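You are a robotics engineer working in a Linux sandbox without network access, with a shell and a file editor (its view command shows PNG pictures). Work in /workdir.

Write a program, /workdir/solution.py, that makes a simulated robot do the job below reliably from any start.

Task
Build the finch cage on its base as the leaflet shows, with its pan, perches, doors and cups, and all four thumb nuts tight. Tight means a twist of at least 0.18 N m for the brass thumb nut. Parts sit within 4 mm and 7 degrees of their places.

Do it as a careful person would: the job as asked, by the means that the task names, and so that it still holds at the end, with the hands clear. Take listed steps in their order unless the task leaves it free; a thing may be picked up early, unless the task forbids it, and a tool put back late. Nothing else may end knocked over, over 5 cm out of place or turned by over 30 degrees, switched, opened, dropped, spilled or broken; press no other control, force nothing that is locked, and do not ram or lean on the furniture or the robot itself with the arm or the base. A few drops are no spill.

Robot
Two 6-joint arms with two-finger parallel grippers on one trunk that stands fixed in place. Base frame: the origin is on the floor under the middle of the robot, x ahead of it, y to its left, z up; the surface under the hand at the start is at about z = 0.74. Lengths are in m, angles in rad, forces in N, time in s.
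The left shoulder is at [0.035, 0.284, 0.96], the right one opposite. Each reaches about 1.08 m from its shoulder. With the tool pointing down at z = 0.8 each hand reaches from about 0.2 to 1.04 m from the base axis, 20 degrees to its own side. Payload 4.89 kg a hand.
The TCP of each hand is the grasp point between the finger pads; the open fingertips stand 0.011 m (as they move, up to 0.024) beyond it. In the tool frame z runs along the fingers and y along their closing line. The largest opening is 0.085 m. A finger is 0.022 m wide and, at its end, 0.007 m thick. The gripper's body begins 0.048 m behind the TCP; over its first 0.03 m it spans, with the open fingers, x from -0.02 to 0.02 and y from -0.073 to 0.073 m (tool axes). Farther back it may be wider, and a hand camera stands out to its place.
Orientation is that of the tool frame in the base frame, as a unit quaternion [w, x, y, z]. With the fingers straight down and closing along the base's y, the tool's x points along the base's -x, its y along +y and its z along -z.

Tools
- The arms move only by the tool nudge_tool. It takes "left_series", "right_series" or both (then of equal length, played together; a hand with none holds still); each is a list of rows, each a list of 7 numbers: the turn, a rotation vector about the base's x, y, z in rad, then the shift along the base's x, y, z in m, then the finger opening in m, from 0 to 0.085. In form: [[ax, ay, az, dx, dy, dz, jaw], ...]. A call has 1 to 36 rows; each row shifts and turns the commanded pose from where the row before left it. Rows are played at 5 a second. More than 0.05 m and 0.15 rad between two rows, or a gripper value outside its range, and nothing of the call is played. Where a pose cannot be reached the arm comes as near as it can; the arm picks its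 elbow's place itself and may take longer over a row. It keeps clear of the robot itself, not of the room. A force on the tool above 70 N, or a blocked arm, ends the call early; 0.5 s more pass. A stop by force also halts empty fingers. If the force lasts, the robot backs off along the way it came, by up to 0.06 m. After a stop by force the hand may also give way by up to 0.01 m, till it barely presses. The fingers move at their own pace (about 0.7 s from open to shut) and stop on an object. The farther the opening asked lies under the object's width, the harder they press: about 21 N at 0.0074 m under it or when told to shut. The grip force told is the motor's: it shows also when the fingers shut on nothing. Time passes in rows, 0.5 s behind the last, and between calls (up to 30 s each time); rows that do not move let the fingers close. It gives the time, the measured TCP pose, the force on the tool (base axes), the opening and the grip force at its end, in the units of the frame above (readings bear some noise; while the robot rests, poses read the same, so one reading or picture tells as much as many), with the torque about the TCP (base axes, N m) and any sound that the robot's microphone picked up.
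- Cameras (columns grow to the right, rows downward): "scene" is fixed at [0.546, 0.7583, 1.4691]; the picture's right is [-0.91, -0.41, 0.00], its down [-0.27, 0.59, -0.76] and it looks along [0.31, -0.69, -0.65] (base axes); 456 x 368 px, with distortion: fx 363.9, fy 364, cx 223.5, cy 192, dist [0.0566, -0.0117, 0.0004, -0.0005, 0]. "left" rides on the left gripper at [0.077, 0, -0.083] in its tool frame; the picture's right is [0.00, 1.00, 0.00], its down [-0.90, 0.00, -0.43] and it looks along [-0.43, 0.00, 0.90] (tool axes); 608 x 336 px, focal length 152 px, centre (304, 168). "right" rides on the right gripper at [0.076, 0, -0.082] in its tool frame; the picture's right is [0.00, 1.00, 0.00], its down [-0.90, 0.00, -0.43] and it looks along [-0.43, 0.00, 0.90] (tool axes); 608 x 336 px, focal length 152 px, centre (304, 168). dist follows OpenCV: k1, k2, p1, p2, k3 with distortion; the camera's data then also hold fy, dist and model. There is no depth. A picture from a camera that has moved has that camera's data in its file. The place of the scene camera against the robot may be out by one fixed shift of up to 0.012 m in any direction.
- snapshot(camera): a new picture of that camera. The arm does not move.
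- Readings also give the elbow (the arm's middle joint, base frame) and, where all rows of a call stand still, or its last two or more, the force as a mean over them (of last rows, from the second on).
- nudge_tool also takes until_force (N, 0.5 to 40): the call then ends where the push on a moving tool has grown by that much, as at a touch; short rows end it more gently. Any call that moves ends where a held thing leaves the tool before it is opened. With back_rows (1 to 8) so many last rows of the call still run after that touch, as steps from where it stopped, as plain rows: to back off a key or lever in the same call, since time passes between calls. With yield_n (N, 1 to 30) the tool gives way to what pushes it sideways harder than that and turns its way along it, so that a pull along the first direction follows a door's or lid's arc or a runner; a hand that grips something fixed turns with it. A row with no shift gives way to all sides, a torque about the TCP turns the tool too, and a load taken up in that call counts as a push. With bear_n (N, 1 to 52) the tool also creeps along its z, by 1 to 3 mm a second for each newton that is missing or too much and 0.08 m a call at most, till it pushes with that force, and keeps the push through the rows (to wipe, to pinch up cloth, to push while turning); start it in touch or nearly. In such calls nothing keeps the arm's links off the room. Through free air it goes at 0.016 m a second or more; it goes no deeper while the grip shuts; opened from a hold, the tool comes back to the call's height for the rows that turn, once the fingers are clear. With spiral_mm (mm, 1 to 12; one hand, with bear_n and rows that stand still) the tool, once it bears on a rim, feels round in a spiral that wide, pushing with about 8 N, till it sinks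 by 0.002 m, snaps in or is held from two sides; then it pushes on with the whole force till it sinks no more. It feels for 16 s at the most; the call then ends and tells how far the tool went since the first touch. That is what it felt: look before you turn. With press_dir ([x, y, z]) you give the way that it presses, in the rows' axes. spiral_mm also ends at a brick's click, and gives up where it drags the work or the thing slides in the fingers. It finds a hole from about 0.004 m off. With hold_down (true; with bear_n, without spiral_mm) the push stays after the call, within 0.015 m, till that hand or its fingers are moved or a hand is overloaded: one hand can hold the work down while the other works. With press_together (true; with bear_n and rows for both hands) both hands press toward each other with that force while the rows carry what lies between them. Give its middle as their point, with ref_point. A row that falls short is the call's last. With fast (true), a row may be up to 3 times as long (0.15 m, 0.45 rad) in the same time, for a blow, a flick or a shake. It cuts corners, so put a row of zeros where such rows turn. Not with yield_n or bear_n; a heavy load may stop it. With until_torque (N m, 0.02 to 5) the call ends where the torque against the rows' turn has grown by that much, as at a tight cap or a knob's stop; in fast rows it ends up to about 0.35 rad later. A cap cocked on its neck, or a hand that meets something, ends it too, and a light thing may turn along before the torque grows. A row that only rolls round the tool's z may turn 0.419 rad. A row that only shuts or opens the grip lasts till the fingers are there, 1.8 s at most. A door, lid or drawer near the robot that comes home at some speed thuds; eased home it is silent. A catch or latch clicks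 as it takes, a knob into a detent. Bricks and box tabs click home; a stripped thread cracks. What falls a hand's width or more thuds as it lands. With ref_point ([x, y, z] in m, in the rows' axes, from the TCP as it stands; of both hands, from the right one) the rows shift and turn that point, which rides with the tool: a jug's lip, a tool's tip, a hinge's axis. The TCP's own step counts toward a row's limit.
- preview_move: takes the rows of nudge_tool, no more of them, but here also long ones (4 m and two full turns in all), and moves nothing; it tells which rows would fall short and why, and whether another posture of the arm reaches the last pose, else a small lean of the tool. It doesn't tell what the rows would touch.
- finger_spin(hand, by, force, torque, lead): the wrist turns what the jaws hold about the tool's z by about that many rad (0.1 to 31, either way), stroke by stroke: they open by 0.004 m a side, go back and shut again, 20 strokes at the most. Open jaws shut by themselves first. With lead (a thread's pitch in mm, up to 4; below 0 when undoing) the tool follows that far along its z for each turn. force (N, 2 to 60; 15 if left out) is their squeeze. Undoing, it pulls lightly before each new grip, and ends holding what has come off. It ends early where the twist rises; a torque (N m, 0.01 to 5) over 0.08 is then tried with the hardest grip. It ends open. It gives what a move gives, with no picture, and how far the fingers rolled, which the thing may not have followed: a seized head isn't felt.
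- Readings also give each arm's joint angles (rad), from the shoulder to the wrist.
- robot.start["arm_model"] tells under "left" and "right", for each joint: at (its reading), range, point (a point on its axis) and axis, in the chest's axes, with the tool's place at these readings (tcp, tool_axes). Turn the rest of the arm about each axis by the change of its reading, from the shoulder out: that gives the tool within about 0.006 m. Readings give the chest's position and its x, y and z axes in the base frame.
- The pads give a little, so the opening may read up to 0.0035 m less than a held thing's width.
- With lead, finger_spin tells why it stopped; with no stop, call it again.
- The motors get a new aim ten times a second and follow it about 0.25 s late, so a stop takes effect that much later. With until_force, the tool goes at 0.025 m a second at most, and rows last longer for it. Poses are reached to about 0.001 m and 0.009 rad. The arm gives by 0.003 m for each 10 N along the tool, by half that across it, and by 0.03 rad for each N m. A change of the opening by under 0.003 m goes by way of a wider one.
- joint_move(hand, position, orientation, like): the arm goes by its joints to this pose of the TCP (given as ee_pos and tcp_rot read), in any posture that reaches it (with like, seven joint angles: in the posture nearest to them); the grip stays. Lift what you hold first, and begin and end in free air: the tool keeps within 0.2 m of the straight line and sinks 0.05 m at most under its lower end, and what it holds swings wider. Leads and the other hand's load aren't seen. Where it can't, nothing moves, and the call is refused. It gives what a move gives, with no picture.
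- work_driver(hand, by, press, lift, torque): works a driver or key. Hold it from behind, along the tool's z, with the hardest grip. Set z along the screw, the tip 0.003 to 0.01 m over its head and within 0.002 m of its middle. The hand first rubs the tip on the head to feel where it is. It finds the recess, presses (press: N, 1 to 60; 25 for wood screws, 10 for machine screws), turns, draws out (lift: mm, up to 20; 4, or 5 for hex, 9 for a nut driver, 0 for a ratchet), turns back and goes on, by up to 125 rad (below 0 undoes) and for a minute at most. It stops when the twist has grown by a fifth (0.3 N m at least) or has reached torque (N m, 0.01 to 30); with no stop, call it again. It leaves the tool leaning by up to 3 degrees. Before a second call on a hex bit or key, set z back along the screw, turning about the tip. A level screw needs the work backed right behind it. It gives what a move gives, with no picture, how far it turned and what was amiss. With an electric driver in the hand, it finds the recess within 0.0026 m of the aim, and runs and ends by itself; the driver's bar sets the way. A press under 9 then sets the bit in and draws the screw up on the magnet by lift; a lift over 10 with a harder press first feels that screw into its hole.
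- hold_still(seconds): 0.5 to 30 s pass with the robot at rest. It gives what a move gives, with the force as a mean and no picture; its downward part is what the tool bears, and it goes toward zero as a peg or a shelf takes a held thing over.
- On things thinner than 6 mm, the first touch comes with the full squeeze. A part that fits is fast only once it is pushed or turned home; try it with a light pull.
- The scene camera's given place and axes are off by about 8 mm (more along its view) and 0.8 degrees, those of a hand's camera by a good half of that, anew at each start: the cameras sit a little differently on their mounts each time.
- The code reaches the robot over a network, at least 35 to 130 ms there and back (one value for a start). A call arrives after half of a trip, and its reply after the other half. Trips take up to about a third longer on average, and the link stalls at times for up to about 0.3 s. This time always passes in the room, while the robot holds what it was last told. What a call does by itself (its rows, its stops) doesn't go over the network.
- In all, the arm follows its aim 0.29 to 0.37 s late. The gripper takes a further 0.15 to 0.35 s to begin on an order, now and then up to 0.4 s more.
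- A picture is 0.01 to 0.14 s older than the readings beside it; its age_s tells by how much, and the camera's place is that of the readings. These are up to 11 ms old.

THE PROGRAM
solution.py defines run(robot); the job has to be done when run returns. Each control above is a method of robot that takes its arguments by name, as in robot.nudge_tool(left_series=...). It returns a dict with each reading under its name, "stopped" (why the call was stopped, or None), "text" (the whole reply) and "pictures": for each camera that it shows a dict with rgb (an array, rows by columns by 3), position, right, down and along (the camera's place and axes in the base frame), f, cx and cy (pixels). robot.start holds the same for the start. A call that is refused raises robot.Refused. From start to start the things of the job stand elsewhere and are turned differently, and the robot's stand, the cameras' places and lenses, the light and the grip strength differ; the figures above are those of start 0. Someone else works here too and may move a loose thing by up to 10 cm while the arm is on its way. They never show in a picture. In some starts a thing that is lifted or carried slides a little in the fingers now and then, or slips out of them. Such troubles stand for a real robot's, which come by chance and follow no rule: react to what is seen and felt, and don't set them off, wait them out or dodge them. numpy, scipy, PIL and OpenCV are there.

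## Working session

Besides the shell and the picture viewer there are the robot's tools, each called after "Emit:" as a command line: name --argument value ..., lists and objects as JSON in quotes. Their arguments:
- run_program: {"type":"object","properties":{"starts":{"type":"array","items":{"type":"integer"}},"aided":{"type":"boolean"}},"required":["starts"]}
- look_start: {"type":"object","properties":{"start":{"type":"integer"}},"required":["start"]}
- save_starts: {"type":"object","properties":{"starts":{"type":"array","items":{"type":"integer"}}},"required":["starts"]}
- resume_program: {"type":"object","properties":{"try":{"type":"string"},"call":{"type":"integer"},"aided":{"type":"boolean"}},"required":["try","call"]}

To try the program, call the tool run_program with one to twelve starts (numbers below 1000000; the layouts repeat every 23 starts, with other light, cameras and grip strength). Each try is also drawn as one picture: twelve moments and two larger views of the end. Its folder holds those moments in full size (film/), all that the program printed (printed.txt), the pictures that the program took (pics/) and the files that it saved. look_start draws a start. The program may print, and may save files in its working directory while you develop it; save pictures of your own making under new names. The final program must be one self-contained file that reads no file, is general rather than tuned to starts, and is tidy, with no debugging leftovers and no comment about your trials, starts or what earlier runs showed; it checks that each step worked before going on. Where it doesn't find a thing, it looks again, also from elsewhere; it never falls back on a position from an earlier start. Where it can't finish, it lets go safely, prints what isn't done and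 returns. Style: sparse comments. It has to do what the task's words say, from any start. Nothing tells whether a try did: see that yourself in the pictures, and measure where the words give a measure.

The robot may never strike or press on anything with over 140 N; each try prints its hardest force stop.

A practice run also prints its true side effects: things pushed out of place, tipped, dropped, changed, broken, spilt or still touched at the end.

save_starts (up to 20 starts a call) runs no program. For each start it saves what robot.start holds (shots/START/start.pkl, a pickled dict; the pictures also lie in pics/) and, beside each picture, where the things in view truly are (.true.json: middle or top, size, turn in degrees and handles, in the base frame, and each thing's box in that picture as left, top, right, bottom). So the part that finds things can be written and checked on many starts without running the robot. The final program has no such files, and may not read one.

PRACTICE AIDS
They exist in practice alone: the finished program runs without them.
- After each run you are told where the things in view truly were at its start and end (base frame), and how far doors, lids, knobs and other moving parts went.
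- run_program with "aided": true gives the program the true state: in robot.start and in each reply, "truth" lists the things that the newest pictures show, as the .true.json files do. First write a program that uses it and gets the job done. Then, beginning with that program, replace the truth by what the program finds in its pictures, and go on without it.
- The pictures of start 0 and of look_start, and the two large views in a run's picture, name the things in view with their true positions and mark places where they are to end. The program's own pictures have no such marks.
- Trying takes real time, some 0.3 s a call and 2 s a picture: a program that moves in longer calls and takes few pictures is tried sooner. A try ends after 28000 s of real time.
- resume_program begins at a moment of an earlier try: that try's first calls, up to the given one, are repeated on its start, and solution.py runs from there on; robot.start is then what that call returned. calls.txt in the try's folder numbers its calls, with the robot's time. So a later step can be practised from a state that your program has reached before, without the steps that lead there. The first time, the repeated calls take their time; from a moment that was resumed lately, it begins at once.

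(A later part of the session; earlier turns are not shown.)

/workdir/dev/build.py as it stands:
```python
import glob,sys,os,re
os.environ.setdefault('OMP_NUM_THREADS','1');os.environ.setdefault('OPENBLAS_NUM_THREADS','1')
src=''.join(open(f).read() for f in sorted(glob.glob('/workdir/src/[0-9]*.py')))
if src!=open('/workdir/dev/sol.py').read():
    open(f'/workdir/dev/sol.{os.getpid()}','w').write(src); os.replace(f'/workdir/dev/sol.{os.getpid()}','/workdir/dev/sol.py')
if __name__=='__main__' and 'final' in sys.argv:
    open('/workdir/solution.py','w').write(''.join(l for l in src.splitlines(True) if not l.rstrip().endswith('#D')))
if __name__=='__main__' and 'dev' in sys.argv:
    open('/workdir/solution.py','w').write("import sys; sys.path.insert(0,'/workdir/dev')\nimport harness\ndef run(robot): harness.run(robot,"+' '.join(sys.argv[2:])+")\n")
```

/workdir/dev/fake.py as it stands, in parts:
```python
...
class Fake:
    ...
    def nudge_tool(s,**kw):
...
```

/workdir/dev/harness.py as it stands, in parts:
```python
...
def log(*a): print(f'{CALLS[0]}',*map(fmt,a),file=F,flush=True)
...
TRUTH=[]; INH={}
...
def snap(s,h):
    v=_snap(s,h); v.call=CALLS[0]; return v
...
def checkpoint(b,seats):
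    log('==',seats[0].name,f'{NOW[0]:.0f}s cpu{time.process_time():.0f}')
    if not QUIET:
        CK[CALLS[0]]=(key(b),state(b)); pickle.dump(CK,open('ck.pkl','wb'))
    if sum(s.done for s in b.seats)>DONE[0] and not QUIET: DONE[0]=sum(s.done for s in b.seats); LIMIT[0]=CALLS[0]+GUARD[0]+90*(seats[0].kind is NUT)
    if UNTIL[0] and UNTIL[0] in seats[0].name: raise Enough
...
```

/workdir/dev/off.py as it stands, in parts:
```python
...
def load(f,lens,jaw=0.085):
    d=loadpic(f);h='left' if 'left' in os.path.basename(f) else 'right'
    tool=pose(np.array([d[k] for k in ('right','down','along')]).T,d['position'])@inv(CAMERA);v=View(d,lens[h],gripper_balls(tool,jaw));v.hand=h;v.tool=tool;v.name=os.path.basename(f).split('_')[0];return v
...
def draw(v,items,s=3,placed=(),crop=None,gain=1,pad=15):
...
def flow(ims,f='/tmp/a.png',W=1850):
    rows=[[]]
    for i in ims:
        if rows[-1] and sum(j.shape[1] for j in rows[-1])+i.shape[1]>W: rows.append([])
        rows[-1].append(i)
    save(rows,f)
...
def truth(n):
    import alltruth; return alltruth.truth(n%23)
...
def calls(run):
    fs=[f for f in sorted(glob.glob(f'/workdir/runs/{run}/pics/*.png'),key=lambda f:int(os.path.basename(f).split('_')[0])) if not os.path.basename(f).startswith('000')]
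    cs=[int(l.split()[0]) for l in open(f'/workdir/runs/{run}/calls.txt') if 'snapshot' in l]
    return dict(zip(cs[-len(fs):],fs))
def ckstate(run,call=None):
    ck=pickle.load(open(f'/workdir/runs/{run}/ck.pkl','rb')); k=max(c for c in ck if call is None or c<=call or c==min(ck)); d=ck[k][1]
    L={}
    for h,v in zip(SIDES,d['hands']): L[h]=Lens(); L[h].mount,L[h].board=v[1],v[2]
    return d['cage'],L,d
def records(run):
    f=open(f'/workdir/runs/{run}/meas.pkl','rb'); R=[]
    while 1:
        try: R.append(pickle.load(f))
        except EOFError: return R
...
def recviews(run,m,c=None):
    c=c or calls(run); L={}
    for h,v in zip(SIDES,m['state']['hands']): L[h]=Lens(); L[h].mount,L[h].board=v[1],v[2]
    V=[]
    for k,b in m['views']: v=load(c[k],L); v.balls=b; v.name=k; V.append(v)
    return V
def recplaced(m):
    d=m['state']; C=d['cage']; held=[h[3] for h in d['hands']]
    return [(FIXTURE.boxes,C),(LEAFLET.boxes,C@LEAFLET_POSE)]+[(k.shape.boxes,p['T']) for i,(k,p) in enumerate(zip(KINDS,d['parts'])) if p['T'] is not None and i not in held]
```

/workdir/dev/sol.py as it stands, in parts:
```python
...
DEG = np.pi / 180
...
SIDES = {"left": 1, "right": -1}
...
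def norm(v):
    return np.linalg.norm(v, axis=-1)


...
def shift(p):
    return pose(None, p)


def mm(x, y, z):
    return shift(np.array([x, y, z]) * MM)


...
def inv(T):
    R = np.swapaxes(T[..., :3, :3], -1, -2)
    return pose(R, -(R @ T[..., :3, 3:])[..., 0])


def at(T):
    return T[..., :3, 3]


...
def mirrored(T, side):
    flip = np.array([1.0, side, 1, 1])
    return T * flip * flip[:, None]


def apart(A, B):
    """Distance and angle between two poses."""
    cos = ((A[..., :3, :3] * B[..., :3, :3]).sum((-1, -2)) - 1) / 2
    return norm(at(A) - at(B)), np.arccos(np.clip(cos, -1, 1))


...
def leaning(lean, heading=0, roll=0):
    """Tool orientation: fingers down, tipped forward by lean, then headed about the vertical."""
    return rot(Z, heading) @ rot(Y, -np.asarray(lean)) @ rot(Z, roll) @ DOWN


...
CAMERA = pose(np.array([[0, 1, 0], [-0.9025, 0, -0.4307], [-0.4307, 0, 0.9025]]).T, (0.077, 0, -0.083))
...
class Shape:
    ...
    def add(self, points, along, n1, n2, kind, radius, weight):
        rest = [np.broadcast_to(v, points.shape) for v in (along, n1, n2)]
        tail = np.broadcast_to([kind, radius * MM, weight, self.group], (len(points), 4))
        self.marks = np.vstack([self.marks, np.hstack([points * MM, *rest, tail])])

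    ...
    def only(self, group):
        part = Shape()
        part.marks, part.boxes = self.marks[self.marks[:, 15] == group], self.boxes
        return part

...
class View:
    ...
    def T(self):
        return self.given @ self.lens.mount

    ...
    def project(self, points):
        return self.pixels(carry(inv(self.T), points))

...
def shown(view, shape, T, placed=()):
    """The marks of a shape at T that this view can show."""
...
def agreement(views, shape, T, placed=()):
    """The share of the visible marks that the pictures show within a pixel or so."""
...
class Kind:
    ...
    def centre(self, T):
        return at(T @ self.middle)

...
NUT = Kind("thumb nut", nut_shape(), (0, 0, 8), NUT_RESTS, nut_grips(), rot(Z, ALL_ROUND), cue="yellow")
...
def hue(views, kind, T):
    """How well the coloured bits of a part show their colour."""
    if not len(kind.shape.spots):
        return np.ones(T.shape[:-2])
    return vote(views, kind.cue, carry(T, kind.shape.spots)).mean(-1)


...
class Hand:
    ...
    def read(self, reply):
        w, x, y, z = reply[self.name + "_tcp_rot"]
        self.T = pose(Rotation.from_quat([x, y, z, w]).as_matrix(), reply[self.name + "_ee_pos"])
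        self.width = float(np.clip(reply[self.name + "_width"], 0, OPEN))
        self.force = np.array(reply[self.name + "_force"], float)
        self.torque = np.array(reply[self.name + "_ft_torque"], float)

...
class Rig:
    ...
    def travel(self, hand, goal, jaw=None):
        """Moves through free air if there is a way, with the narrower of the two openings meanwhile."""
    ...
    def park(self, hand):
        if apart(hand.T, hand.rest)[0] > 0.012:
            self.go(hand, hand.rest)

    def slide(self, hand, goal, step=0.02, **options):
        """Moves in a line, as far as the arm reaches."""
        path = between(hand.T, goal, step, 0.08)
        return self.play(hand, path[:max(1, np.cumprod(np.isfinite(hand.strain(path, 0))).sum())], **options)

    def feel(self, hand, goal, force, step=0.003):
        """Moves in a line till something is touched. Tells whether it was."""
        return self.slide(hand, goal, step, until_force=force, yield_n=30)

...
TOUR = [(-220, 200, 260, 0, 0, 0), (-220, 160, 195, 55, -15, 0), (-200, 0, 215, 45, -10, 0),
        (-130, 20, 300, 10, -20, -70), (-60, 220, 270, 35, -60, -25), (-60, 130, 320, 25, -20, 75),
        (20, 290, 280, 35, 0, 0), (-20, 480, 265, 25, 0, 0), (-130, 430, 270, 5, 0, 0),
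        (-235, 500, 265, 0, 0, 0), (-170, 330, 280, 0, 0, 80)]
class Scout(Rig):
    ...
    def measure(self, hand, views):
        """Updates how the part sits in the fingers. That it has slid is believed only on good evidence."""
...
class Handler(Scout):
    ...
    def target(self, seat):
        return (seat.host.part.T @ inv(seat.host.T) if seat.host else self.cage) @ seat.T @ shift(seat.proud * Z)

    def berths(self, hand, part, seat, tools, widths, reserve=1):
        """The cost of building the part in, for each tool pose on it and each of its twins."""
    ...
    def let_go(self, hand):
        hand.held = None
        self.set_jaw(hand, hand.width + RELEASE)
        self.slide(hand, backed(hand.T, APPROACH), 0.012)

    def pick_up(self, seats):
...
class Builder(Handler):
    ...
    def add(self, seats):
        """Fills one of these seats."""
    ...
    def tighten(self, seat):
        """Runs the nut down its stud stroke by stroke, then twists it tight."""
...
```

```bash
cd /workdir/dev; cat > /tmp/v.py <<'E'
from off import *
run='020_start12'
c=calls(run); print(list(c)[:20])
R=records(run); print([(m['call'],[k for k,b in m['views']]) for m in R])
C,L,d=ckstate(run,591)
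ims=[]
for k in (594,596,598,604,605):
    if k in c:
        v=load(c[k],L); v.name=k; ims.append(draw(v,[],1.5))
flow(ims)
E
python3 - < /tmp/v.py; grep -n snapshot ../runs/020_start12/calls.txt | head -3; grep -c . ../runs/020_start12/calls.txt
```

```text
[478, 481, 483, 485, 492, 493, 508, 509, 590, 591, 594, 596, 598, 604, 605, 618, 620, 622, 624, 626]
[(493, [492, 493]), (509, [508, 509]), (605, [604, 605]), (721, [720, 721]), (736, [735, 736]), (756, [755, 756]), (777, [776, 777]), (783, [782, 783]), (800, [799, 800])]
1:1 0.1 s snapshot
2:2 0.2 s snapshot
4:4 2.2 s snapshot
812
```

View /tmp/a.png

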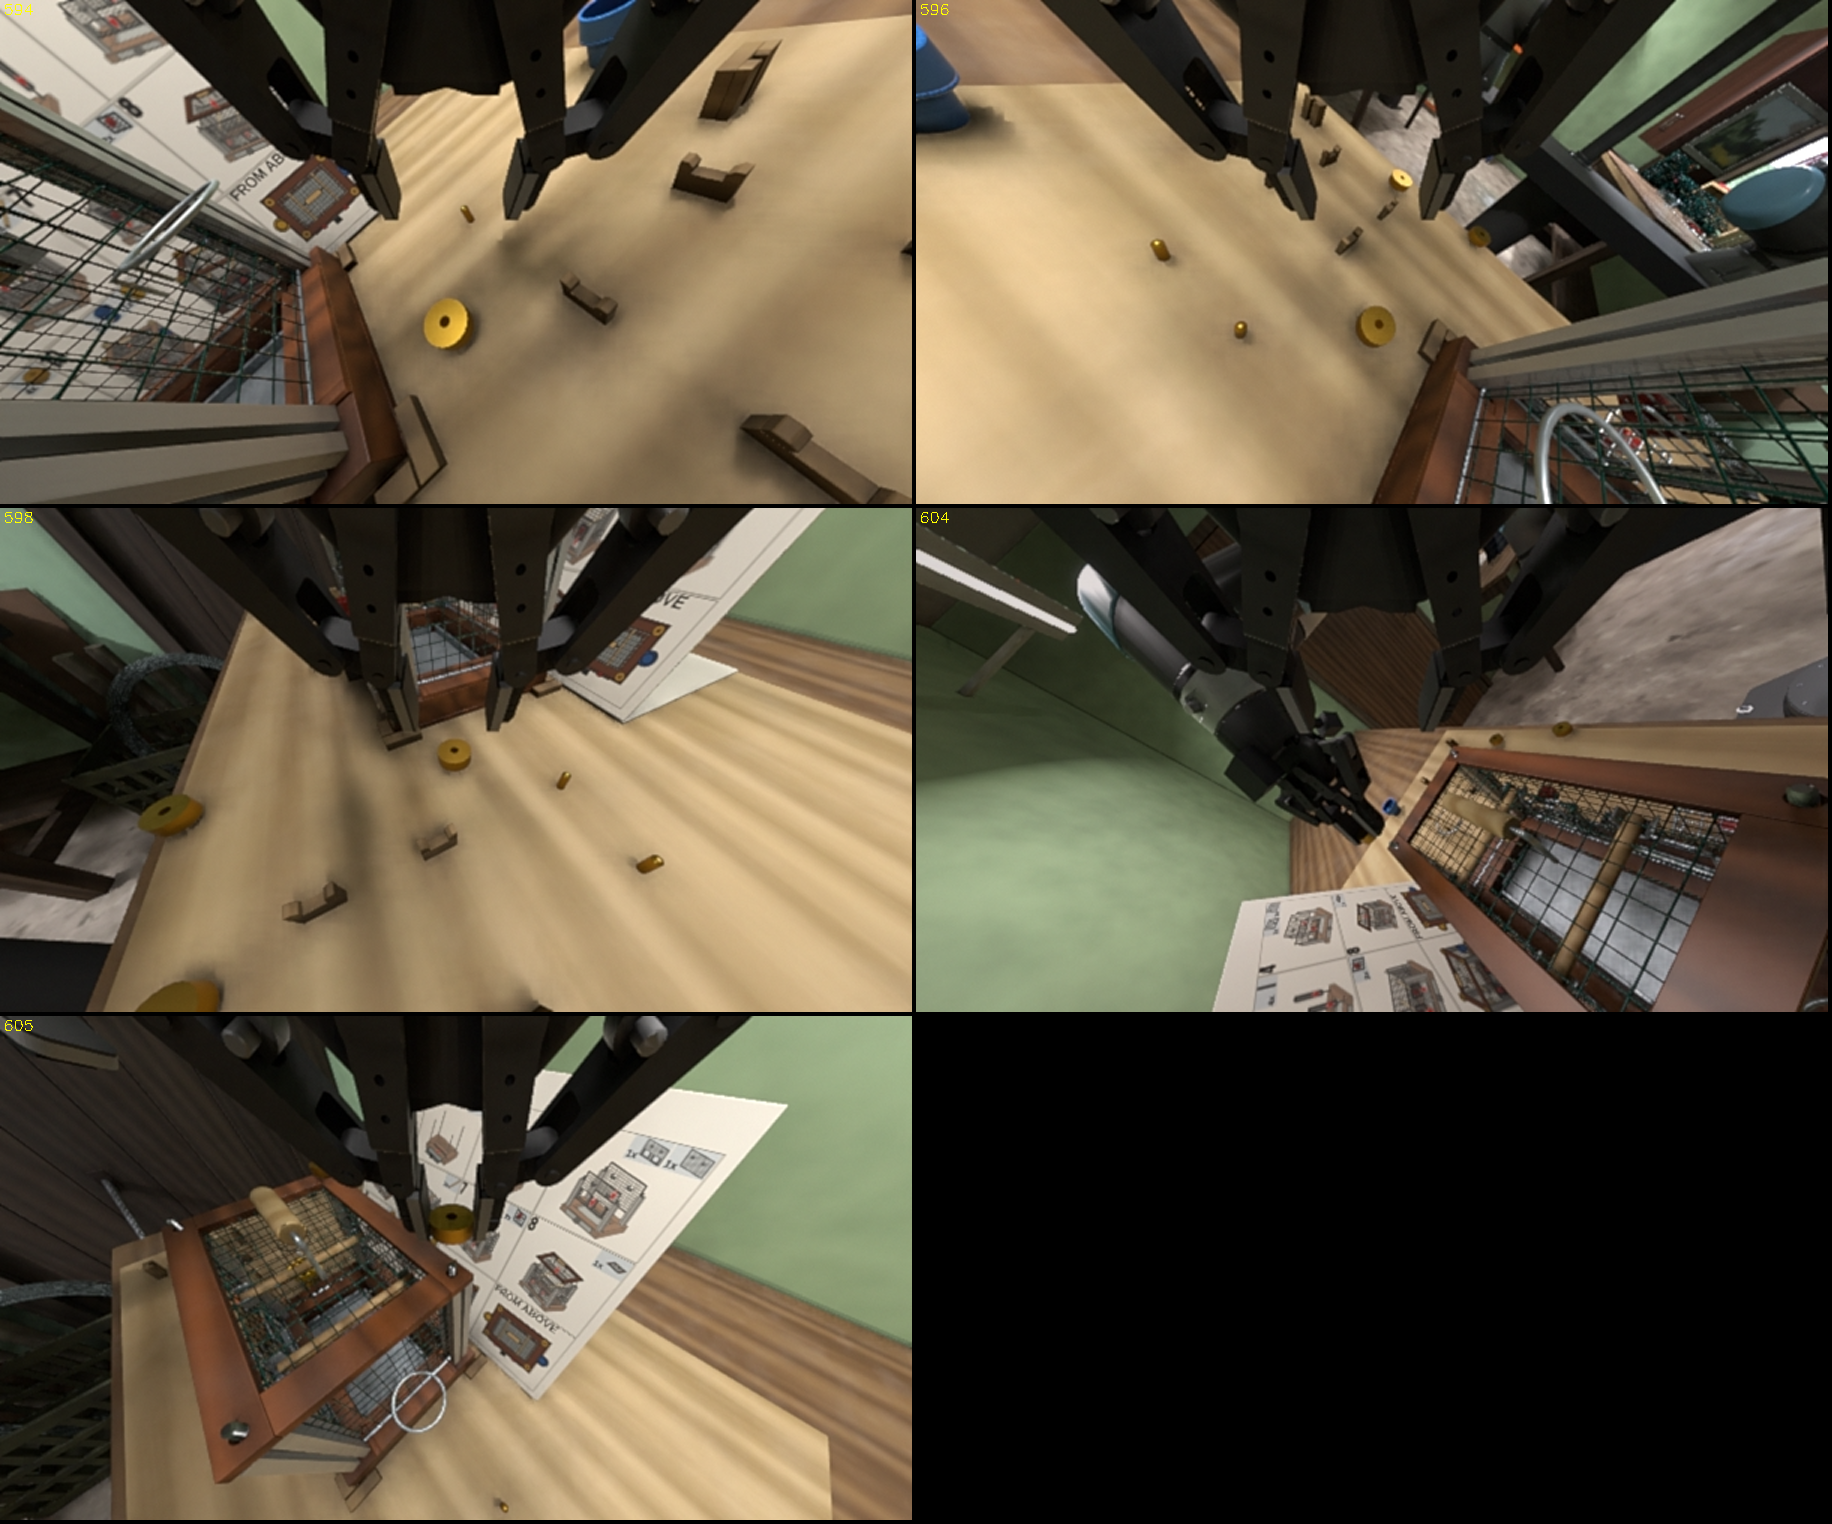

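```bash
cd /workdir; python3 - <<'E'
import ast
last=None
for l in open('runs/020_start12/truth.txt'):
    k,r=l.split(' ',1); r=[t for t in ast.literal_eval(r) if 'nut' in t[0]]
    if r!=last: print(k,[(t[1:]) for t in r]); last=r
E
grep -l spiral runs/*/calls.txt runs/*/solution.py; grep -h MOVED runs/*/log.txt | head -30; tail -30 runs/014*/printed.txt | cut -c1-200
```

```text
479 []
660 [([0.926, 0.049, 0.941], -165.0, 0)]
664 [([0.926, 0.049, 0.941], -165.0, 0), ([0.929, -0.133, 0.941], 28.0, 0)]
666 [([0.926, 0.049, 0.941], -165.0, 0), ([0.65, -0.292, 0.759], -131.0, 0)]
668 [([0.926, 0.049, 0.941], -165.0, 0)]
672 [([0.926, 0.049, 0.941], -165.0, 0), ([0.65, -0.292, 0.759], -131.0, 0)]
675 [([0.926, 0.049, 0.941], -165.0, 0), ([0.624, -0.178, 0.759], -170.0, 0), ([0.65, -0.292, 0.759], -131.0, 0)]
677 [([0.926, 0.049, 0.941], -165.0, 0)]
679 [([0.926, 0.049, 0.941], -165.0, 0), ([0.65, -0.292, 0.759], -131.0, 0)]
684 [([0.926, 0.049, 0.941], -165.0, 0), ([0.624, -0.178, 0.759], -170.0, 0), ([0.65, -0.292, 0.759], -131.0, 0)]
686 [([0.926, 0.049, 0.941], -165.0, 0)]
688 []
690 [([0.926, 0.049, 0.941], -165.0, 0), ([0.624, -0.178, 0.759], -170.0, 0), ([0.65, -0.292, 0.759], -131.0, 0)]
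695 [([0.926, 0.049, 0.941], -165.0, 0)]
697 [([0.926, 0.049, 0.941], -165.0, 0), ([0.624, -0.178, 0.759], -170.0, 0), ([0.65, -0.292, 0.759], -131.0, 0)]
699 [([0.926, 0.049, 0.941], -165.0, 0)]
701 [([0.926, 0.049, 0.941], -165.0, 0), ([0.624, -0.178, 0.759], -170.0, 0), ([0.65, -0.292, 0.759], -131.0, 0)]
703 []
runs/010_start2/solution.py
```

```bash
cd /workdir/dev; cat > /tmp/v.py <<'E'
from off import *
run='020_start12'
c=calls(run); R=records(run); ims=[]
for m in [R[0],R[2],R[3]]:
    V=recviews(run,m,c); h=m['state']['hands'][list(SIDES).index(m['hand'])]; T=m['T']@h[6]; P=recplaced(m)
    for v in V:
        u=v.project(NUT.centre(T)[None])[0]; crop=[u[0]-30,u[1]-25,u[0]+30,u[1]+25]
        ims+=[draw(v,[],7,P,crop,gain=1.5),draw(v,[(NUT.shape,T)],7,P,crop,gain=1.5)]
        print(v.name,[round(agreement([v],NUT.shape.only(g),T,P),2) for g in (0,1)],len(shown(v,NUT.shape,T,P)),hue([v],NUT,T).round(2),norm(at(v.T)-at(T)).round(3))
flow(ims)
E
python3 - < /tmp/v.py
```

```text
492 [np.float64(0.52), np.float64(0.5)] 31 0.67 0.146
493 [np.float64(0.56), np.float64(0.07)] 10 0.0 0.262
604 [np.float64(0.44), np.float64(0.35)] 26 0.04 0.262
605 [np.float64(0.61), np.float64(0.42)] 43 0.46 0.138
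720 [np.float64(0.32), np.float64(0.31)] 23 0.03 0.263
721 [np.float64(0.51), np.float64(0.57)] 44 0.56 0.139
```

View /tmp/a.png

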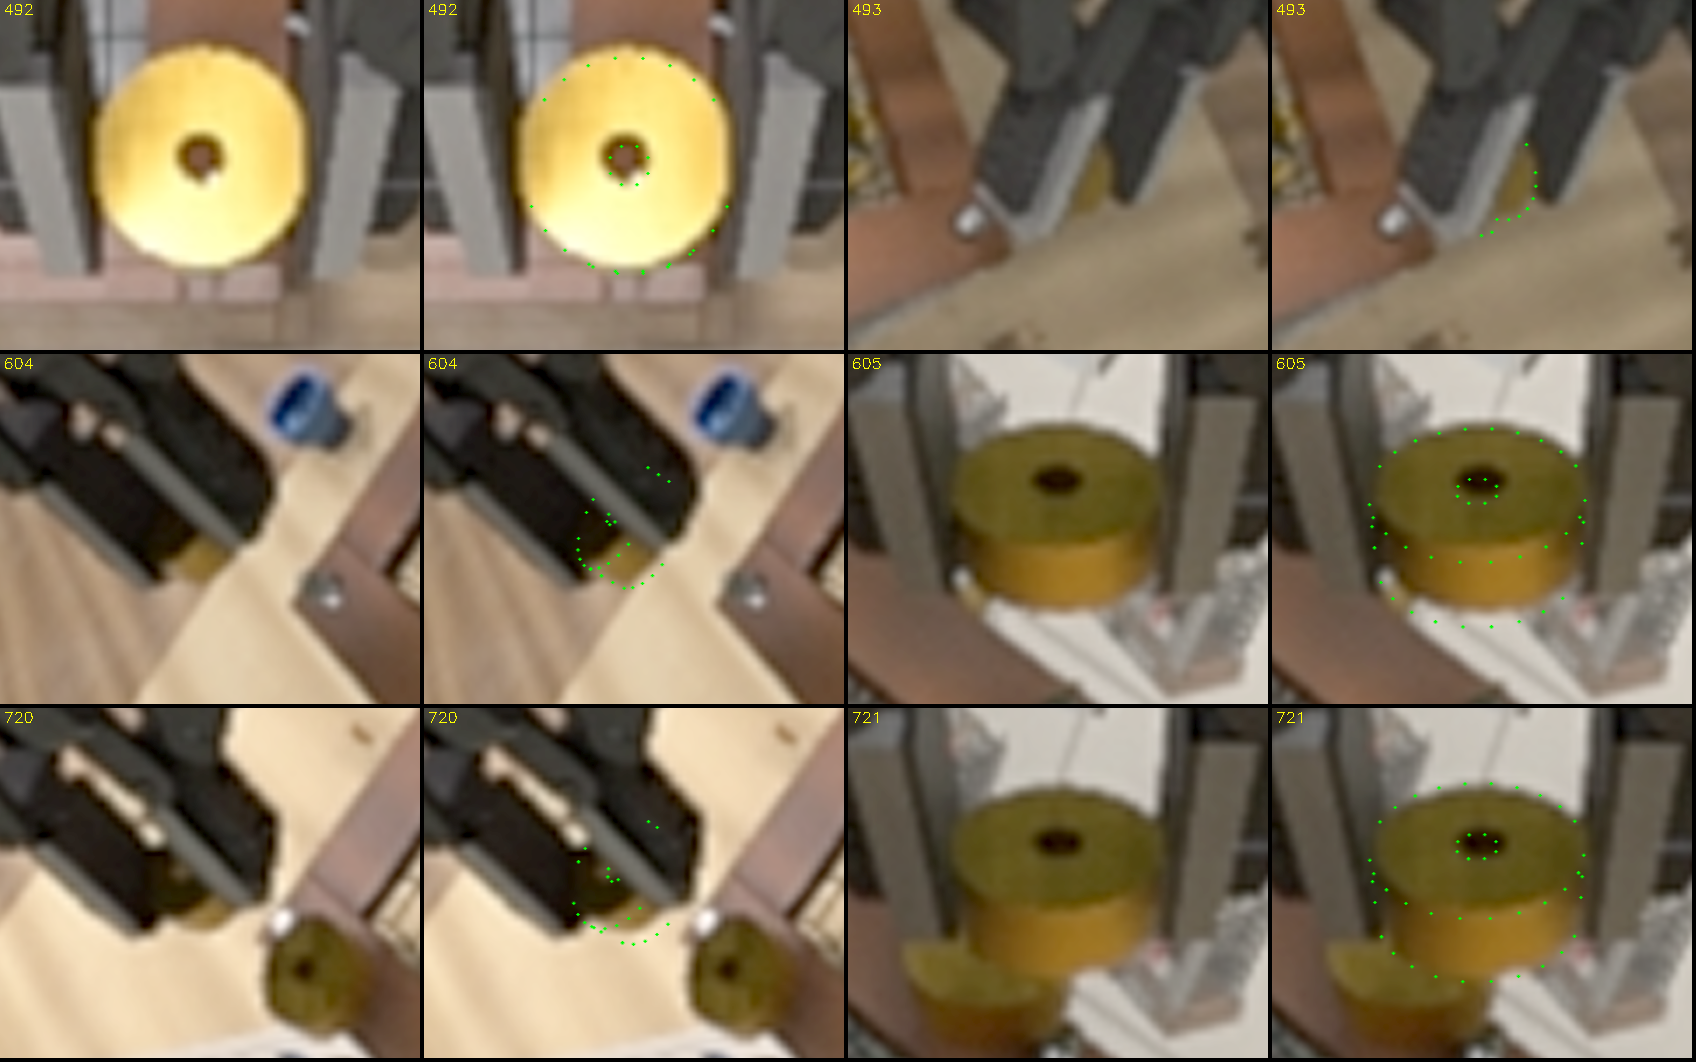

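```bash
cd /workdir; cat dev/build.py; cat > dev/x_nut.py <<'E'
from sol import *
import harness
from harness import log,TRUTH
def nut(b,seat):
    D=[t for t in TRUTH if 'nut' in t['name'] and norm(np.array(t['centre'])-at(b.target(seat)))<.03]
    return D[0] if D else None
def go(b):
    seats=[s for s in b.seats if s.name=='rear right thumb nut']; seat=seats[0]
    hand=b.pick_up(seats); part=hand.held
    twin=NUT.twins[np.argmin(b.berths(hand,part,seat,inv(hand.grip)[None],np.array([hand.width]),0.3)[0])]
    home=b.target(seat)@twin@inv(hand.grip)
    b.park(hand.other); b.go(hand,shift(.025*Z)@home)
    rel=lambda:(at(hand.T)-at(home))*1e3
    for off in [(0,0),(2.5,0),(0,3),(-3,-2),(3,-3.5),(8,0),(-1,1),(0,0)]:
        b.feel(hand,mm(*off,7)@home,3,.005)
        b.feel(hand,mm(*off,-1)@home,2,.002)
        log('EXP touch',off,rel())
        rep=b.robot.nudge_tool(**{hand.name+'_series':[[0,0,0,0,0,0,hand.jaw]]*2},bear_n=4,spiral_mm=5,press_dir=[0,0,-1]); hand.read(rep)
        log('EXP spiral',rep['time_s'],rel(),hand.force,apart(hand.T,home)[1]/DEG,rep['stopped'],[l for l in rep['text'].split('\n') if not l.startswith(('left','right','chest','time','stopped'))],[k for k in rep if not k.startswith(('left','right'))])
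        mid=hand.T
        for d in (X,-X):
            t=b.feel(hand,shift(.003*d)@mid,3,.001); log('EXP side',t,rel())
        b.slide(hand,mid,yield_n=30)
        if off!=(0,0) or not getattr(b,'again',0):
            b.again=1; b.slide(hand,mm(0,0,8)@mid,.004,yield_n=30); log('EXP lifted',rel(),hand.force)
    b.measure(hand,[b.snap(hand)])
    part.T,part.built,seat.part=b.target(seat),True,part
    b.let_go(hand)
    o=hand.other
    for x,y,z,*a in TOUR[3:6]:
        if b.travel(o,b.cage@mirrored(mm(x,y,z+60)@leaning(*a)@shift(-at(CAMERA)),o.side)):
            b.snap(o)
            if nut(b,seat): break
    log('EXP truth',nut(b,seat))
    old=harness.log_move
    import sol
    def lm(s,h,*a):
        old(s,h,*a); n=nut(b,seat)
        if n: log('      nut',n['yaw'],n['centre'][2],'hand',np.arctan2(h.T[1,1],h.T[0,1])/DEG,'tz',h.torque[2])
    sol.log_move=lm
    b.tighten(seat); seat.done=True
    log('EXP truth',nut(b,seat))
    sol.log_move=old
    for s in b.seats[-2:]:
        harness.checkpoint(b,[s]); b.add([s])
E
python3 dev/build.py dev "guard=400,resume=('018_start12',478),then=__import__('x_nut').go"; cat solution.py
```

```text
import glob,sys,os,re
os.environ.setdefault('OMP_NUM_THREADS','1');os.environ.setdefault('OPENBLAS_NUM_THREADS','1')
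src=''.join(open(f).read() for f in sorted(glob.glob('/workdir/src/[0-9]*.py')))
if src!=open('/workdir/dev/sol.py').read():
    open(f'/workdir/dev/sol.{os.getpid()}','w').write(src); os.replace(f'/workdir/dev/sol.{os.getpid()}','/workdir/dev/sol.py')
if __name__=='__main__' and 'final' in sys.argv:
    open('/workdir/solution.py','w').write(''.join(l for l in src.splitlines(True) if not l.rstrip().endswith('#D')))
if __name__=='__main__' and 'dev' in sys.argv:
    open('/workdir/solution.py','w').write("import sys; sys.path.insert(0,'/workdir/dev')\nimport harness\ndef run(robot): harness.run(robot,"+' '.join(sys.argv[2:])+")\n")
import sys; sys.path.insert(0,'/workdir/dev')
import harness
def run(robot): harness.run(robot,guard=400,resume=('018_start12',478),then=__import__('x_nut').go)
```

Emit:
resume_program --try "018_start12" --call 478 --aided true

```text
start 12: the program ran to its end; ended at 1307 s after 176 calls; force stops 0; side effects: none; picture: runs/021_start12/film.png
truly, at the start (base frame, m): zinc sand pan middle [0.695, -0.05, 0.763], turned -90.0 degrees; grooved post middle [0.865, 0.175, 0.824], turned -90.0 degrees; grooved post middle [0.865, -0.275, 0.824], turned -90.0 degrees; grooved post middle [0.865, 0.237, 0.824], turned -90.0 degrees; grooved post middle [0.865, -0.337, 0.824], turned -90.0 degrees; cage front middle [0.953, 0.283, 0.821], turned -90.0 degrees; cage back middle [1.021, 0.283, 0.821], turned 90.0 degrees; ringed cage end middle [0.773, 0.332, 0.772], turned -143.0 degrees; yellow seed cup middle [0.851, 0.113, 0.771], turned 58.0 degrees; sliding mesh door middle [0.779, 0.219, 0.763], turned 164.0 degrees; wooden perch middle [0.704, -0.315, 0.769], turned 0.0 degrees; ringed cage end middle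 [0.75, -0.466, 0.77], turned 93.0 degrees; blue water cup middle [0.896, -0.467, 0.771], turned -22.0 degrees; sliding mesh door middle [0.641, 0.209, 0.763], turned -121.0 degrees; wooden perch middle [0.769, -0.315, 0.769], turned 0.0 degrees; cage roof middle [1.08, -0.405, 0.776], turned -164.0 degrees
truly, at the end (base frame, m): zinc sand pan middle [0.828, -0.052, 0.769], turned -90.0 degrees; grooved post middle [0.926, 0.049, 0.854], turned -179.0 degrees; grooved post middle [0.926, -0.151, 0.854], turned 0.0 degrees; grooved post middle [0.796, 0.049, 0.854], turned -92.0 degrees; grooved post middle [0.796, -0.151, 0.854], turned -90.0 degrees; cage front middle [0.797, -0.05, 0.855], turned -90.0 degrees; cage back middle [0.92, -0.052, 0.855], turned 90.0 degrees; ringed cage end middle [0.861, 0.073, 0.855], turned 180.0 degrees; yellow seed cup middle [0.86, 0.076, 0.86], turned 52.0 degrees; sliding mesh door middle [0.742, 0.003, 0.76], turned -90.0 degrees; wooden perch middle [0.863, -0.006, 0.883], turned 89.0 degrees; ringed cage end middle [0.862, -0.174, 0.855], turned 0.0 degrees; blue water cup middle [0.861, -0.177, 0.86], turned 64.0 degrees; sliding mesh door middle [0.782, -0.096, 0.822], turned -90.0 degrees; wooden perch middle [0.862, -0.096, 0.883], turned 89.0 degrees; cage roof middle [0.861, -0.051, 0.95], turned -90.0 degrees
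```

```bash
cd /workdir; grep -E "EXP|inhand|CRASH|GIVEUP" runs/021_start12/log.txt | cut -c1-420; grep -n "tight at" runs/021_start12/log.txt
```

```text
491 EXP touch (0, 0) [0.0 0.3 2.7]
492 EXP spiral 960.80 [-0.6 0.6 0.7] [-0.7 -0.5 -0.2] 0.46 stopped in row 2 (right hand): it sank and bears again, or is held from two sides; the commanded pose is now the measured one ['the right tool went since the first touch: [0.0, 0.0, 0.0]'] ['stopped', 'text', 'time_s', 'the right tool went since the first touch', 'chest position', 'chest axes', 'stopped in row 2 (right hand)', 'truth', 'pictures']
493 EXP side True [-0.5 0.6 0.7]
494 EXP side True [-0.6 0.5 0.7]
496 EXP lifted [-0.6 0.8 8.7] [-0.7 -0.2 -0.5]
498 EXP touch (2.5, 0) [2.5 -0.8 3.6]
499 EXP spiral 973.40 [-0.2 0.6 0.5] [-0.6 -1.7 0.9] 0.55 stopped in row 2 (right hand): it sank and bears again, or is held from two sides; the commanded pose is now the measured one ['the right tool went since the first touch: [-0.0026, 0.0014, -0.003]'] ['stopped', 'text', 'time_s', 'the right tool went since the first touch', 'chest position', 'chest axes', 'stopped in row 2 (right hand)', 'truth', 'pictures']
500 EXP side True [-0.2 0.6 0.5]
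501 EXP side True [-0.4 0.6 0.5]
503 EXP lifted [-0.5 0.7 9.0] [-0.1 0.1 -0.2]
505 EXP touch (0, 3) [-0.1 2.9 3.5]
506 EXP spiral 986.20 [-0.5 0.6 0.6] [-1.1 0.5 0.4] 0.24 stopped in row 2 (right hand): it sank and bears again, or is held from two sides; the commanded pose is now the measured one ['the right tool went since the first touch: [-0.0004, -0.0021, -0.0031]'] ['stopped', 'text', 'time_s', 'the right tool went since the first touch', 'chest position', 'chest axes', 'stopped in row 2 (right hand)', 'truth', 'pictures']
507 EXP side True [-0.5 0.6 0.6]
508 EXP side True [-0.6 0.5 0.5]
510 EXP lifted [-0.5 0.6 8.6] [-0.2 0.5 0.0]
512 EXP touch (-3, -2) [-2.8 -1.6 3.6]
513 EXP spiral 1000.40 [-0.4 0.6 0.4] [-0.8 0.7 0.0] 0.78 stopped in row 2 (right hand): it sank and bears again, or is held from two sides; the commanded pose is now the measured one ['the right tool went since the first touch: [0.0027, 0.0022, -0.0032]'] ['stopped', 'text', 'time_s', 'the right tool went since the first touch', 'chest position', 'chest axes', 'stopped in row 2 (right hand)', 'truth', 'pictures']
514 EXP side True [-0.4 0.6 0.4]
515 EXP side True [-0.8 0.4 0.3]
517 EXP lifted [-0.5 2.3 2.7] [-4.2 3.2 -10.5]
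519 EXP touch (3, -3.5) [0.1 1.1 0.7]
520 EXP spiral 1010.80 [-1.2 0.5 0.7] [0.8 -1.2 -1.3] 0.72 stopped in row 2 (right hand): it sank and bears again, or is held from two sides; the commanded pose is now the measured one ['the right tool went since the first touch: [-0.0009, -0.0005, 0.0]'] ['stopped', 'text', 'time_s', 'the right tool went since the first touch', 'chest position', 'chest axes', 'stopped in row 2 (right hand)', 'truth', 'pictures']
521 EXP side True [-0.4 0.5 0.7]
522 EXP side True [-0.6 0.5 0.7]
524 EXP lifted [-2.3 1.8 3.9] [-2.1 2.0 -9.6]
526 EXP touch (8, 0) [-0.2 0.9 1.0]
527 EXP spiral 1022.10 [-1.4 0.6 0.9] [0.6 0.6 -0.8] 0.61 stopped in row 2 (right hand): it sank and bears again, or is held from two sides; the commanded pose is now the measured one ['the right tool went since the first touch: [-0.001, -0.0005, -0.0001]'] ['stopped', 'text', 'time_s', 'the right tool went since the first touch', 'chest position', 'chest axes', 'stopped in row 2 (right hand)', 'truth', 'pictures']
528 EXP side True [-0.9 0.6 0.9]
529 EXP side True [-1.3 0.6 0.9]
531 EXP lifted [-1.6 2.0 3.7] [-2.5 2.3 -12.0]
533 EXP touch (-1, 1) [-0.7 1.2 1.6]
534 EXP spiral 1045.80 [-0.8 -1.3 1.4] [7.3 8.0 3.7] 1.51 None ['the right tool went since the first touch: [0.0001, -0.0024, -0.0003]'] ['stopped', 'text', 'time_s', 'the right tool went since the first touch', 'chest position', 'chest axes', 'truth', 'pictures']
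535 EXP side True [-0.5 0.2 1.1]
536 EXP side True [-0.5 0.2 1.1]
538 EXP lifted [-1.9 -0.0 2.4] [-1.4 5.4 -11.5]
540 EXP touch (0, 0) [-1.0 0.3 2.5]
541 EXP spiral 1065.80 [-0.8 1.4 2.3] [-0.6 -0.7 0.7] 3.88 stopped in row 2 (right hand): it sank and bears again, or is held from two sides; the commanded pose is now the measured one ['the right tool went since the first touch: [0.0002, 0.0011, -0.0001]'] ['stopped', 'text', 'time_s', 'the right tool went since the first touch', 'chest position', 'chest axes', 'stopped in row 2 (right hand)', 'truth', 'pictures']
542 EXP side True [-0.7 1.4 2.3]
543 EXP side True [-1.2 1.1 2.3]
545 inhand 1 0.50 [-0.3 -0.0 1.3 0.0 3.6 -0.0] SLID 0.72 [-0.3 -0.0 1.3 0.0 3.6 -0.0] [64,-99,197]t3
553 EXP truth None
610 EXP truth None
624 inhand 2 0.74 [0.1 -0.0 -0.1 0.3 -0.2 -0.3]  0.73 [0.2 -0.0 -0.3 0.4 -0.2 -0.4] [2,153,138]t0E[-1,-1,0]
645 inhand 2 0.62 [-0.1 -0.0 -0.4 -0.7 1.1 0.1]  0.63 [-1.7 -0.1 2.0 4.6 1.7 8.1] [1,-150,139]t1E[0,-2,-1]
164:608 tight at -0.43
```

```bash
cd /workdir; awk '$1>=545' runs/021_start12/log.txt | cut -c1-170 | awk 'NR<16 || NR>52'; ls -la --time-style=full-iso runs/021_start12 | head -20
```

```text
545 inhand 1 0.50 [-0.3 -0.0 1.3 0.0 3.6 -0.0] SLID 0.72 [-0.3 -0.0 1.3 0.0 3.6 -0.0] [64,-99,197]t3
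546   mv 1070s r 1  [62.2 -100.6 218.6] e [0.7 0.7 0.1] 0.00 F [-0.2 -0.1 -0.2] w36.4 
547   mv 1072s r 5  [52.7 -109.1 267.0] e [-0.1 0.6 0.1] 0.00 F [1.0 -0.2 -0.8] w36.4 
548   mv 1076s l 14  [-119.6 -59.6 281.3] e [-2.8 2.2 -1.5] 0.38 F [-0.5 0.1 -0.5] w70.6 
550   mv 1078s l 7  [-34.6 111.5 303.2] e [1.2 -1.5 1.1] 0.56 F [0.5 -0.2 -0.8] w70.6 
552   mv 1083s l 20  [16.3 181.3 313.9] e [0.9 -0.4 0.7] 0.70 F [0.2 0.8 0.9] w70.6 
553 EXP truth None
553 sweep right 20 [-0.0 0.5 -0.9]
554   mv 1086s l 11  [-234.9 435.5 308.4] e [3.6 2.9 -0.4] 0.26 F [0.2 -1.0 -0.9] w70.6 
555   mv 1088s r 9  [65.3 -106.6 239.2] e [0.0 -0.1 -0.1] 0.37 F [0.0 -0.2 -0.5] w36.4 
556   mv 1090s r 5 uf4 [65.2 -106.5 217.7] e [-0.1 0.0 0.4] 0.23 F [0.6 -0.4 0.2] w36.4 
557   mv 1091s r 1  [65.3 -106.6 217.8] e [0.1 -0.1 0.1] 0.00 F [0.4 0.6 0.6] w25.6 
558   mv 1094s r 7 ffTrueuo0.2 [61.0 -92.1 217.3] e [-0.7 2.2 0.4] 0.34 F [0.7 2.9 2.8] w25.6 
559   mv 1097s r 8 ffTrue [65.3 -109.0 214.9] e [0.0 -2.5 -2.0] 0.20 F [0.2 0.1 0.3] w37.0 
560   mv 1098s r 1  [65.3 -109.0 215.1] e [0.0 0.0 0.2] 0.00 F [0.9 -1.0 0.0] w25.8 
598   mv 1194s r 8 ffTrue [68.1 -109.9 212.9] e [2.8 -3.4 1.5] 0.67 F [-0.2 0.6 -0.9] w36.6 
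599   mv 1196s r 1  [66.7 -109.9 213.1] e [-1.4 0.0 0.2] 0.32 F [-4.7 -0.7 -0.1] w25.2 
600   mv 1198s r 7 ffTrueuo0.2 [62.9 -94.9 212.2] e [1.2 -0.5 0.9] 0.30 F [-4.6 -0.6 4.0] w25.2 
601   mv 1201s r 8 ffTrue [65.6 -106.1 209.8] e [0.3 0.4 -1.5] 0.17 F [0.3 0.2 -0.4] w36.6 
602   mv 1203s r 1  [65.7 -105.9 210.5] e [0.1 0.2 0.7] 0.11 F [0.0 -0.3 0.0] w25.7 
603   mv 1204s r 7 ffTrueuo0.2 [65.5 -106.8 210.1] e [3.8 -12.4 -1.2] 144.86 F [-5.4 2.1 0.5] w25.2 T!
604   mv 1205s r 2 ffTrue [65.1 -105.9 212.3] e [-0.2 0.6 1.0] 1.61 F [0.6 0.7 -0.2] w36.5 
605   mv 1206s r 1  [65.2 -106.8 210.3] e [-0.1 -0.3 -1.0] 0.33 F [1.5 0.4 0.1] w36.5 
606   mv 1208s r 1  [65.3 -106.9 210.5] e [0.1 -0.1 0.2] 0.00 F [0.9 0.7 1.4] w25.5 
607   mv 1212s r 13 uo0.28 [63.5 -106.9 210.2] e [0.5 -0.3 -0.3] 6.74 F [-0.3 -0.3 0.5] w25.5 T!
607 twist 0.28 True 12.78 [-2.0 -2.0 -1.0]
608   mv 1213s r 13 uo0.22 [63.4 -106.7 210.2] e [2.1 -0.7 0.0] 19.30 F [-0.3 0.0 0.1] w25.5 T!
608 twist 0.22 True 0.23 [-3.0 -6.0 2.0]
608 tight at -0.43
609   mv 1214s r 1  [63.4 -106.7 210.2] e [0.0 0.0 0.0] 0.00 F [-0.2 -0.8 -0.2] w36.1 
610   mv 1216s r 3  [63.5 -106.7 233.5] e [0.1 0.0 -1.7] 0.00 F [0.2 0.6 0.6] w36.1 
610 EXP truth None
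610 == yellow cup 1216s cpu3
611   mv 1219s r 13  [-242.6 -326.4 309.3] e [-1.3 1.0 0.6] 0.26 F [-0.9 0.4 -0.5] w36.1 
612   mv 1223s l 15  [-14.2 176.7 93.6] e [-2.8 -0.7 1.5] 0.34 F [-0.4 -0.3 0.3] w59.4 
614   mv 1229s l 23  [-63.2 205.0 80.0] e [2.2 1.6 -0.4] 0.37 F [0.0 -0.7 -0.5] w59.4 
615 track yellow cup 0.70[-8,164,19]t0E[1,-1,-1]
615 pick yellow cup left 1.02 at[4.1 0.0 46.1] z[-0.5 0.0 -0.9] skew0 open57 world z[0.1 -0.5 -0.9] x[-0.1 0.9 -0.5]
616   mv 1235s l 25  [-9.8 191.2 88.8] e [1.6 -1.8 -0.7] 0.59 F [0.0 0.0 0.2] w57.0 
617 confirm 0.70 True 0.78[-8,164,19]t0E[0,-1,0]
618   mv 1238s l 10 uf4 [-9.6 168.1 46.6] e [-0.7 0.1 0.3] 0.56 F [-0.2 -1.0 0.1] w57.0 
619   mv 1239s l 1  [-9.6 168.2 46.6] e [0.0 0.1 0.0] 0.00 F [0.1 0.3 0.5] w43.1 
620   mv 1241s l 5  [-10.2 167.3 86.6] e [-0.6 -0.9 -0.0] 0.00 F [0.2 0.2 -0.6] w43.1 
620 put yellow cup left tool z [0.0 -0.5 -0.9] x [-0.0 0.9 -0.5]
621   mv 1244s l 10  [1.8 157.0 165.2] e [1.8 3.7 -1.2] 0.21 F [-0.2 -0.7 -0.4] w43.1 
622   mv 1248s r 17  [-144.3 201.6 211.6] e [1.1 -0.3 0.6] 0.12 F [0.0 -0.3 0.1] w60.6 
624 inhand 2 0.74 [0.1 -0.0 -0.1 0.3 -0.2 -0.3]  0.73 [0.2 -0.0 -0.3 0.4 -0.2 -0.4] [2,153,138]t0E[-1,-1,0]
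624 base 0.64 0.66 [-0.7 0.4 -0.0]
625   mv 1251s l 6 uf3 [0.5 131.0 159.7] e [0.6 -0.2 -0.7] 0.38 F [0.5 0.4 0.2] w43.1 
626   mv 1254s l 13 uf2.5 [0.6 131.0 143.0] e [0.7 -0.2 -0.4] 0.42 F [0.3 -0.1 -1.1] w43.1 
626 probe 0 13.37 [1,127,116]t0E[-1,-1,0]
627   mv 1256s l 2 uf4 [-0.1 130.6 135.7] e [-0.0 -0.6 2.3] 0.48 F [-0.9 0.0 1.4] w43.1 F!
627 left 0.33
628   mv 1257s l 1  [-0.1 130.6 135.6] e [0.0 0.0 -0.1] 0.15 F [0.9 -0.3 -0.4] w54.2 
629   mv 1258s l 5  [-0.9 155.0 179.8] e [-0.8 -0.4 0.8] 0.15 F [-0.9 0.7 -0.6] w54.2 
631 check yellow cup 0.70 [-0.2 -0.1 0.5] [-1.2 -0.4 -0.0] [0,127,108]t0E[0,-1,-1]
631 == blue cup 1258s cpu5
632   mv 1262s l 14  [-237.5 434.4 307.1] e [1.0 1.8 -1.7] 0.26 F [-0.2 -1.0 -0.5] w54.2 
633   mv 1268s r 22  [36.0 -420.5 91.3] e [-0.4 1.1 -1.2] 0.12 F [-0.1 0.1 0.6] w60.6 
635   mv 1272s r 15  [44.5 -477.6 67.1] e [0.9 -2.1 3.3] 0.16 F [0.0 -0.2 0.4] w60.6 
636 track blue cup 0.59[33,-416,18]t0E[-1,-1,-1]
636 pick blue cup right 0.87 at[4.1 0.0 46.1] z[-0.5 0.0 -0.9] skew0 open57 world z[0.5 0.0 -0.9] x[-0.9 -0.1 -0.5]
637   mv 1275s r 10  [4.6 -418.1 88.2] e [0.2 0.1 -0.4] 0.38 F [0.0 -0.2 -0.4] w57.7 
638 confirm 0.59 True 0.63[34,-416,18]t0E[0,-1,-1]
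639   mv 1278s r 10 uf4 [29.4 -416.8 45.1] e [-0.5 -0.2 -0.2] 0.16 F [0.7 -0.4 -0.4] w57.7 
640   mv 1279s r 1  [29.4 -416.8 45.2] e [0.0 0.0 0.1] 0.00 F [0.9 0.2 0.4] w43.7 
641   mv 1280s r 5  [27.5 -416.7 85.3] e [-1.9 0.1 0.1] 0.11 F [1.1 0.6 0.4] w43.7 
641 put blue cup right tool z [-0.0 0.5 -0.9] x [0.0 -0.9 -0.5]
642   mv 1284s r 15  [0.9 -153.8 166.0] e [0.9 -0.2 0.0] 0.11 F [0.0 0.1 -0.5] w43.7 
643   mv 1289s l 17  [-73.8 -133.0 294.7] e [0.1 1.1 1.8] 0.11 F [0.0 0.0 -0.2] w60.0 
645 inhand 2 0.62 [-0.1 -0.0 -0.4 -0.7 1.1 0.1]  0.63 [-1.7 -0.1 2.0 4.6 1.7 8.1] [1,-150,139]t1E[0,-2,-1]
645 base 0.57 0.63 [0.7 1.1 0.0]
646   mv 1291s r 5 uf3 [0.1 -131.3 159.8] e [0.2 0.3 0.4] 0.49 F [0.0 -0.1 0.3] w43.7 
647   mv 1295s r 14 uf2.5 [0.2 -131.4 142.9] e [0.3 0.2 0.5] 0.35 F [0.9 1.2 -0.1] w43.7 
647 probe 0 12.52 [0,-127,117]t0E[0,-1,-1]
648   mv 1296s r 3 uf4 [0.3 -131.6 133.9] e [0.4 0.0 1.5] 0.37 F [0.7 0.1 0.7] w43.7 F!
648 left -0.52
649   mv 1298s r 1  [0.3 -131.6 133.9] e [0.0 0.0 0.0] 0.00 F [0.0 -0.3 0.8] w54.5 
650   mv 1299s r 5  [-0.0 -156.1 176.5] e [0.5 1.4 -0.1] 0.11 F [-0.4 0.3 -0.1] w54.5 
652 check blue cup 0.70 [1.1 0.1 0.5] [1.4 -0.0 -0.0] [0,-127,108]t0E[0,-2,-1]
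653   mv 1304s l 17  [-238.9 432.0 309.7] e [-0.4 -0.6 0.9] 0.13 F [0.0 0.1 -0.4] w60.0 
654   mv 1307s r 14  [-240.7 -327.1 309.4] e [0.6 0.3 0.7] 0.17 F [0.2 -0.4 0.5] w54.5 
654 END 1307s cpu7 mem150 missing ['rear left thumb nut', 'front left thumb nut']
total 1472
drwxr-xr-x  4 agent agent    4096 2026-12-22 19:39:20.095050325 +0000 .
drwxr-xr-x 45 agent agent    4096 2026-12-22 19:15:17.931115091 +0000 ..
-rw-r--r--  1 agent agent   14613 1970-01-01 00:00:00.000000000 +0000 calls.txt
-rw-r--r--  1 agent agent    8407 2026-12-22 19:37:01.920111669 +0000 ck.pkl
drwxr-xr-x  2 agent agent    4096 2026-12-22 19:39:20.067050326 +0000 film
-rw-r--r--  1 agent agent 1239799 1970-01-01 00:00:00.000000000 +0000 film.png
-rw-r--r--  1 agent agent   19296 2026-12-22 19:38:13.775053303 +0000 log.txt
-rw-r--r--  1 agent agent   48509 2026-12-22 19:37:45.351054579 +0000 meas.pkl
drwxr-xr-x  2 agent agent    4096 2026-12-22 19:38:06.435651111 +0000 pics
-rw-r--r--  1 agent agent       0 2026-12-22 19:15:18.467855600 +0000 printed.txt
-rw-r--r--  1 agent agent     161 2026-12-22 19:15:17.939963501 +0000 solution.py
-rw-r--r--  1 agent agent  147283 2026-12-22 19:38:13.775053303 +0000 truth.txt
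```

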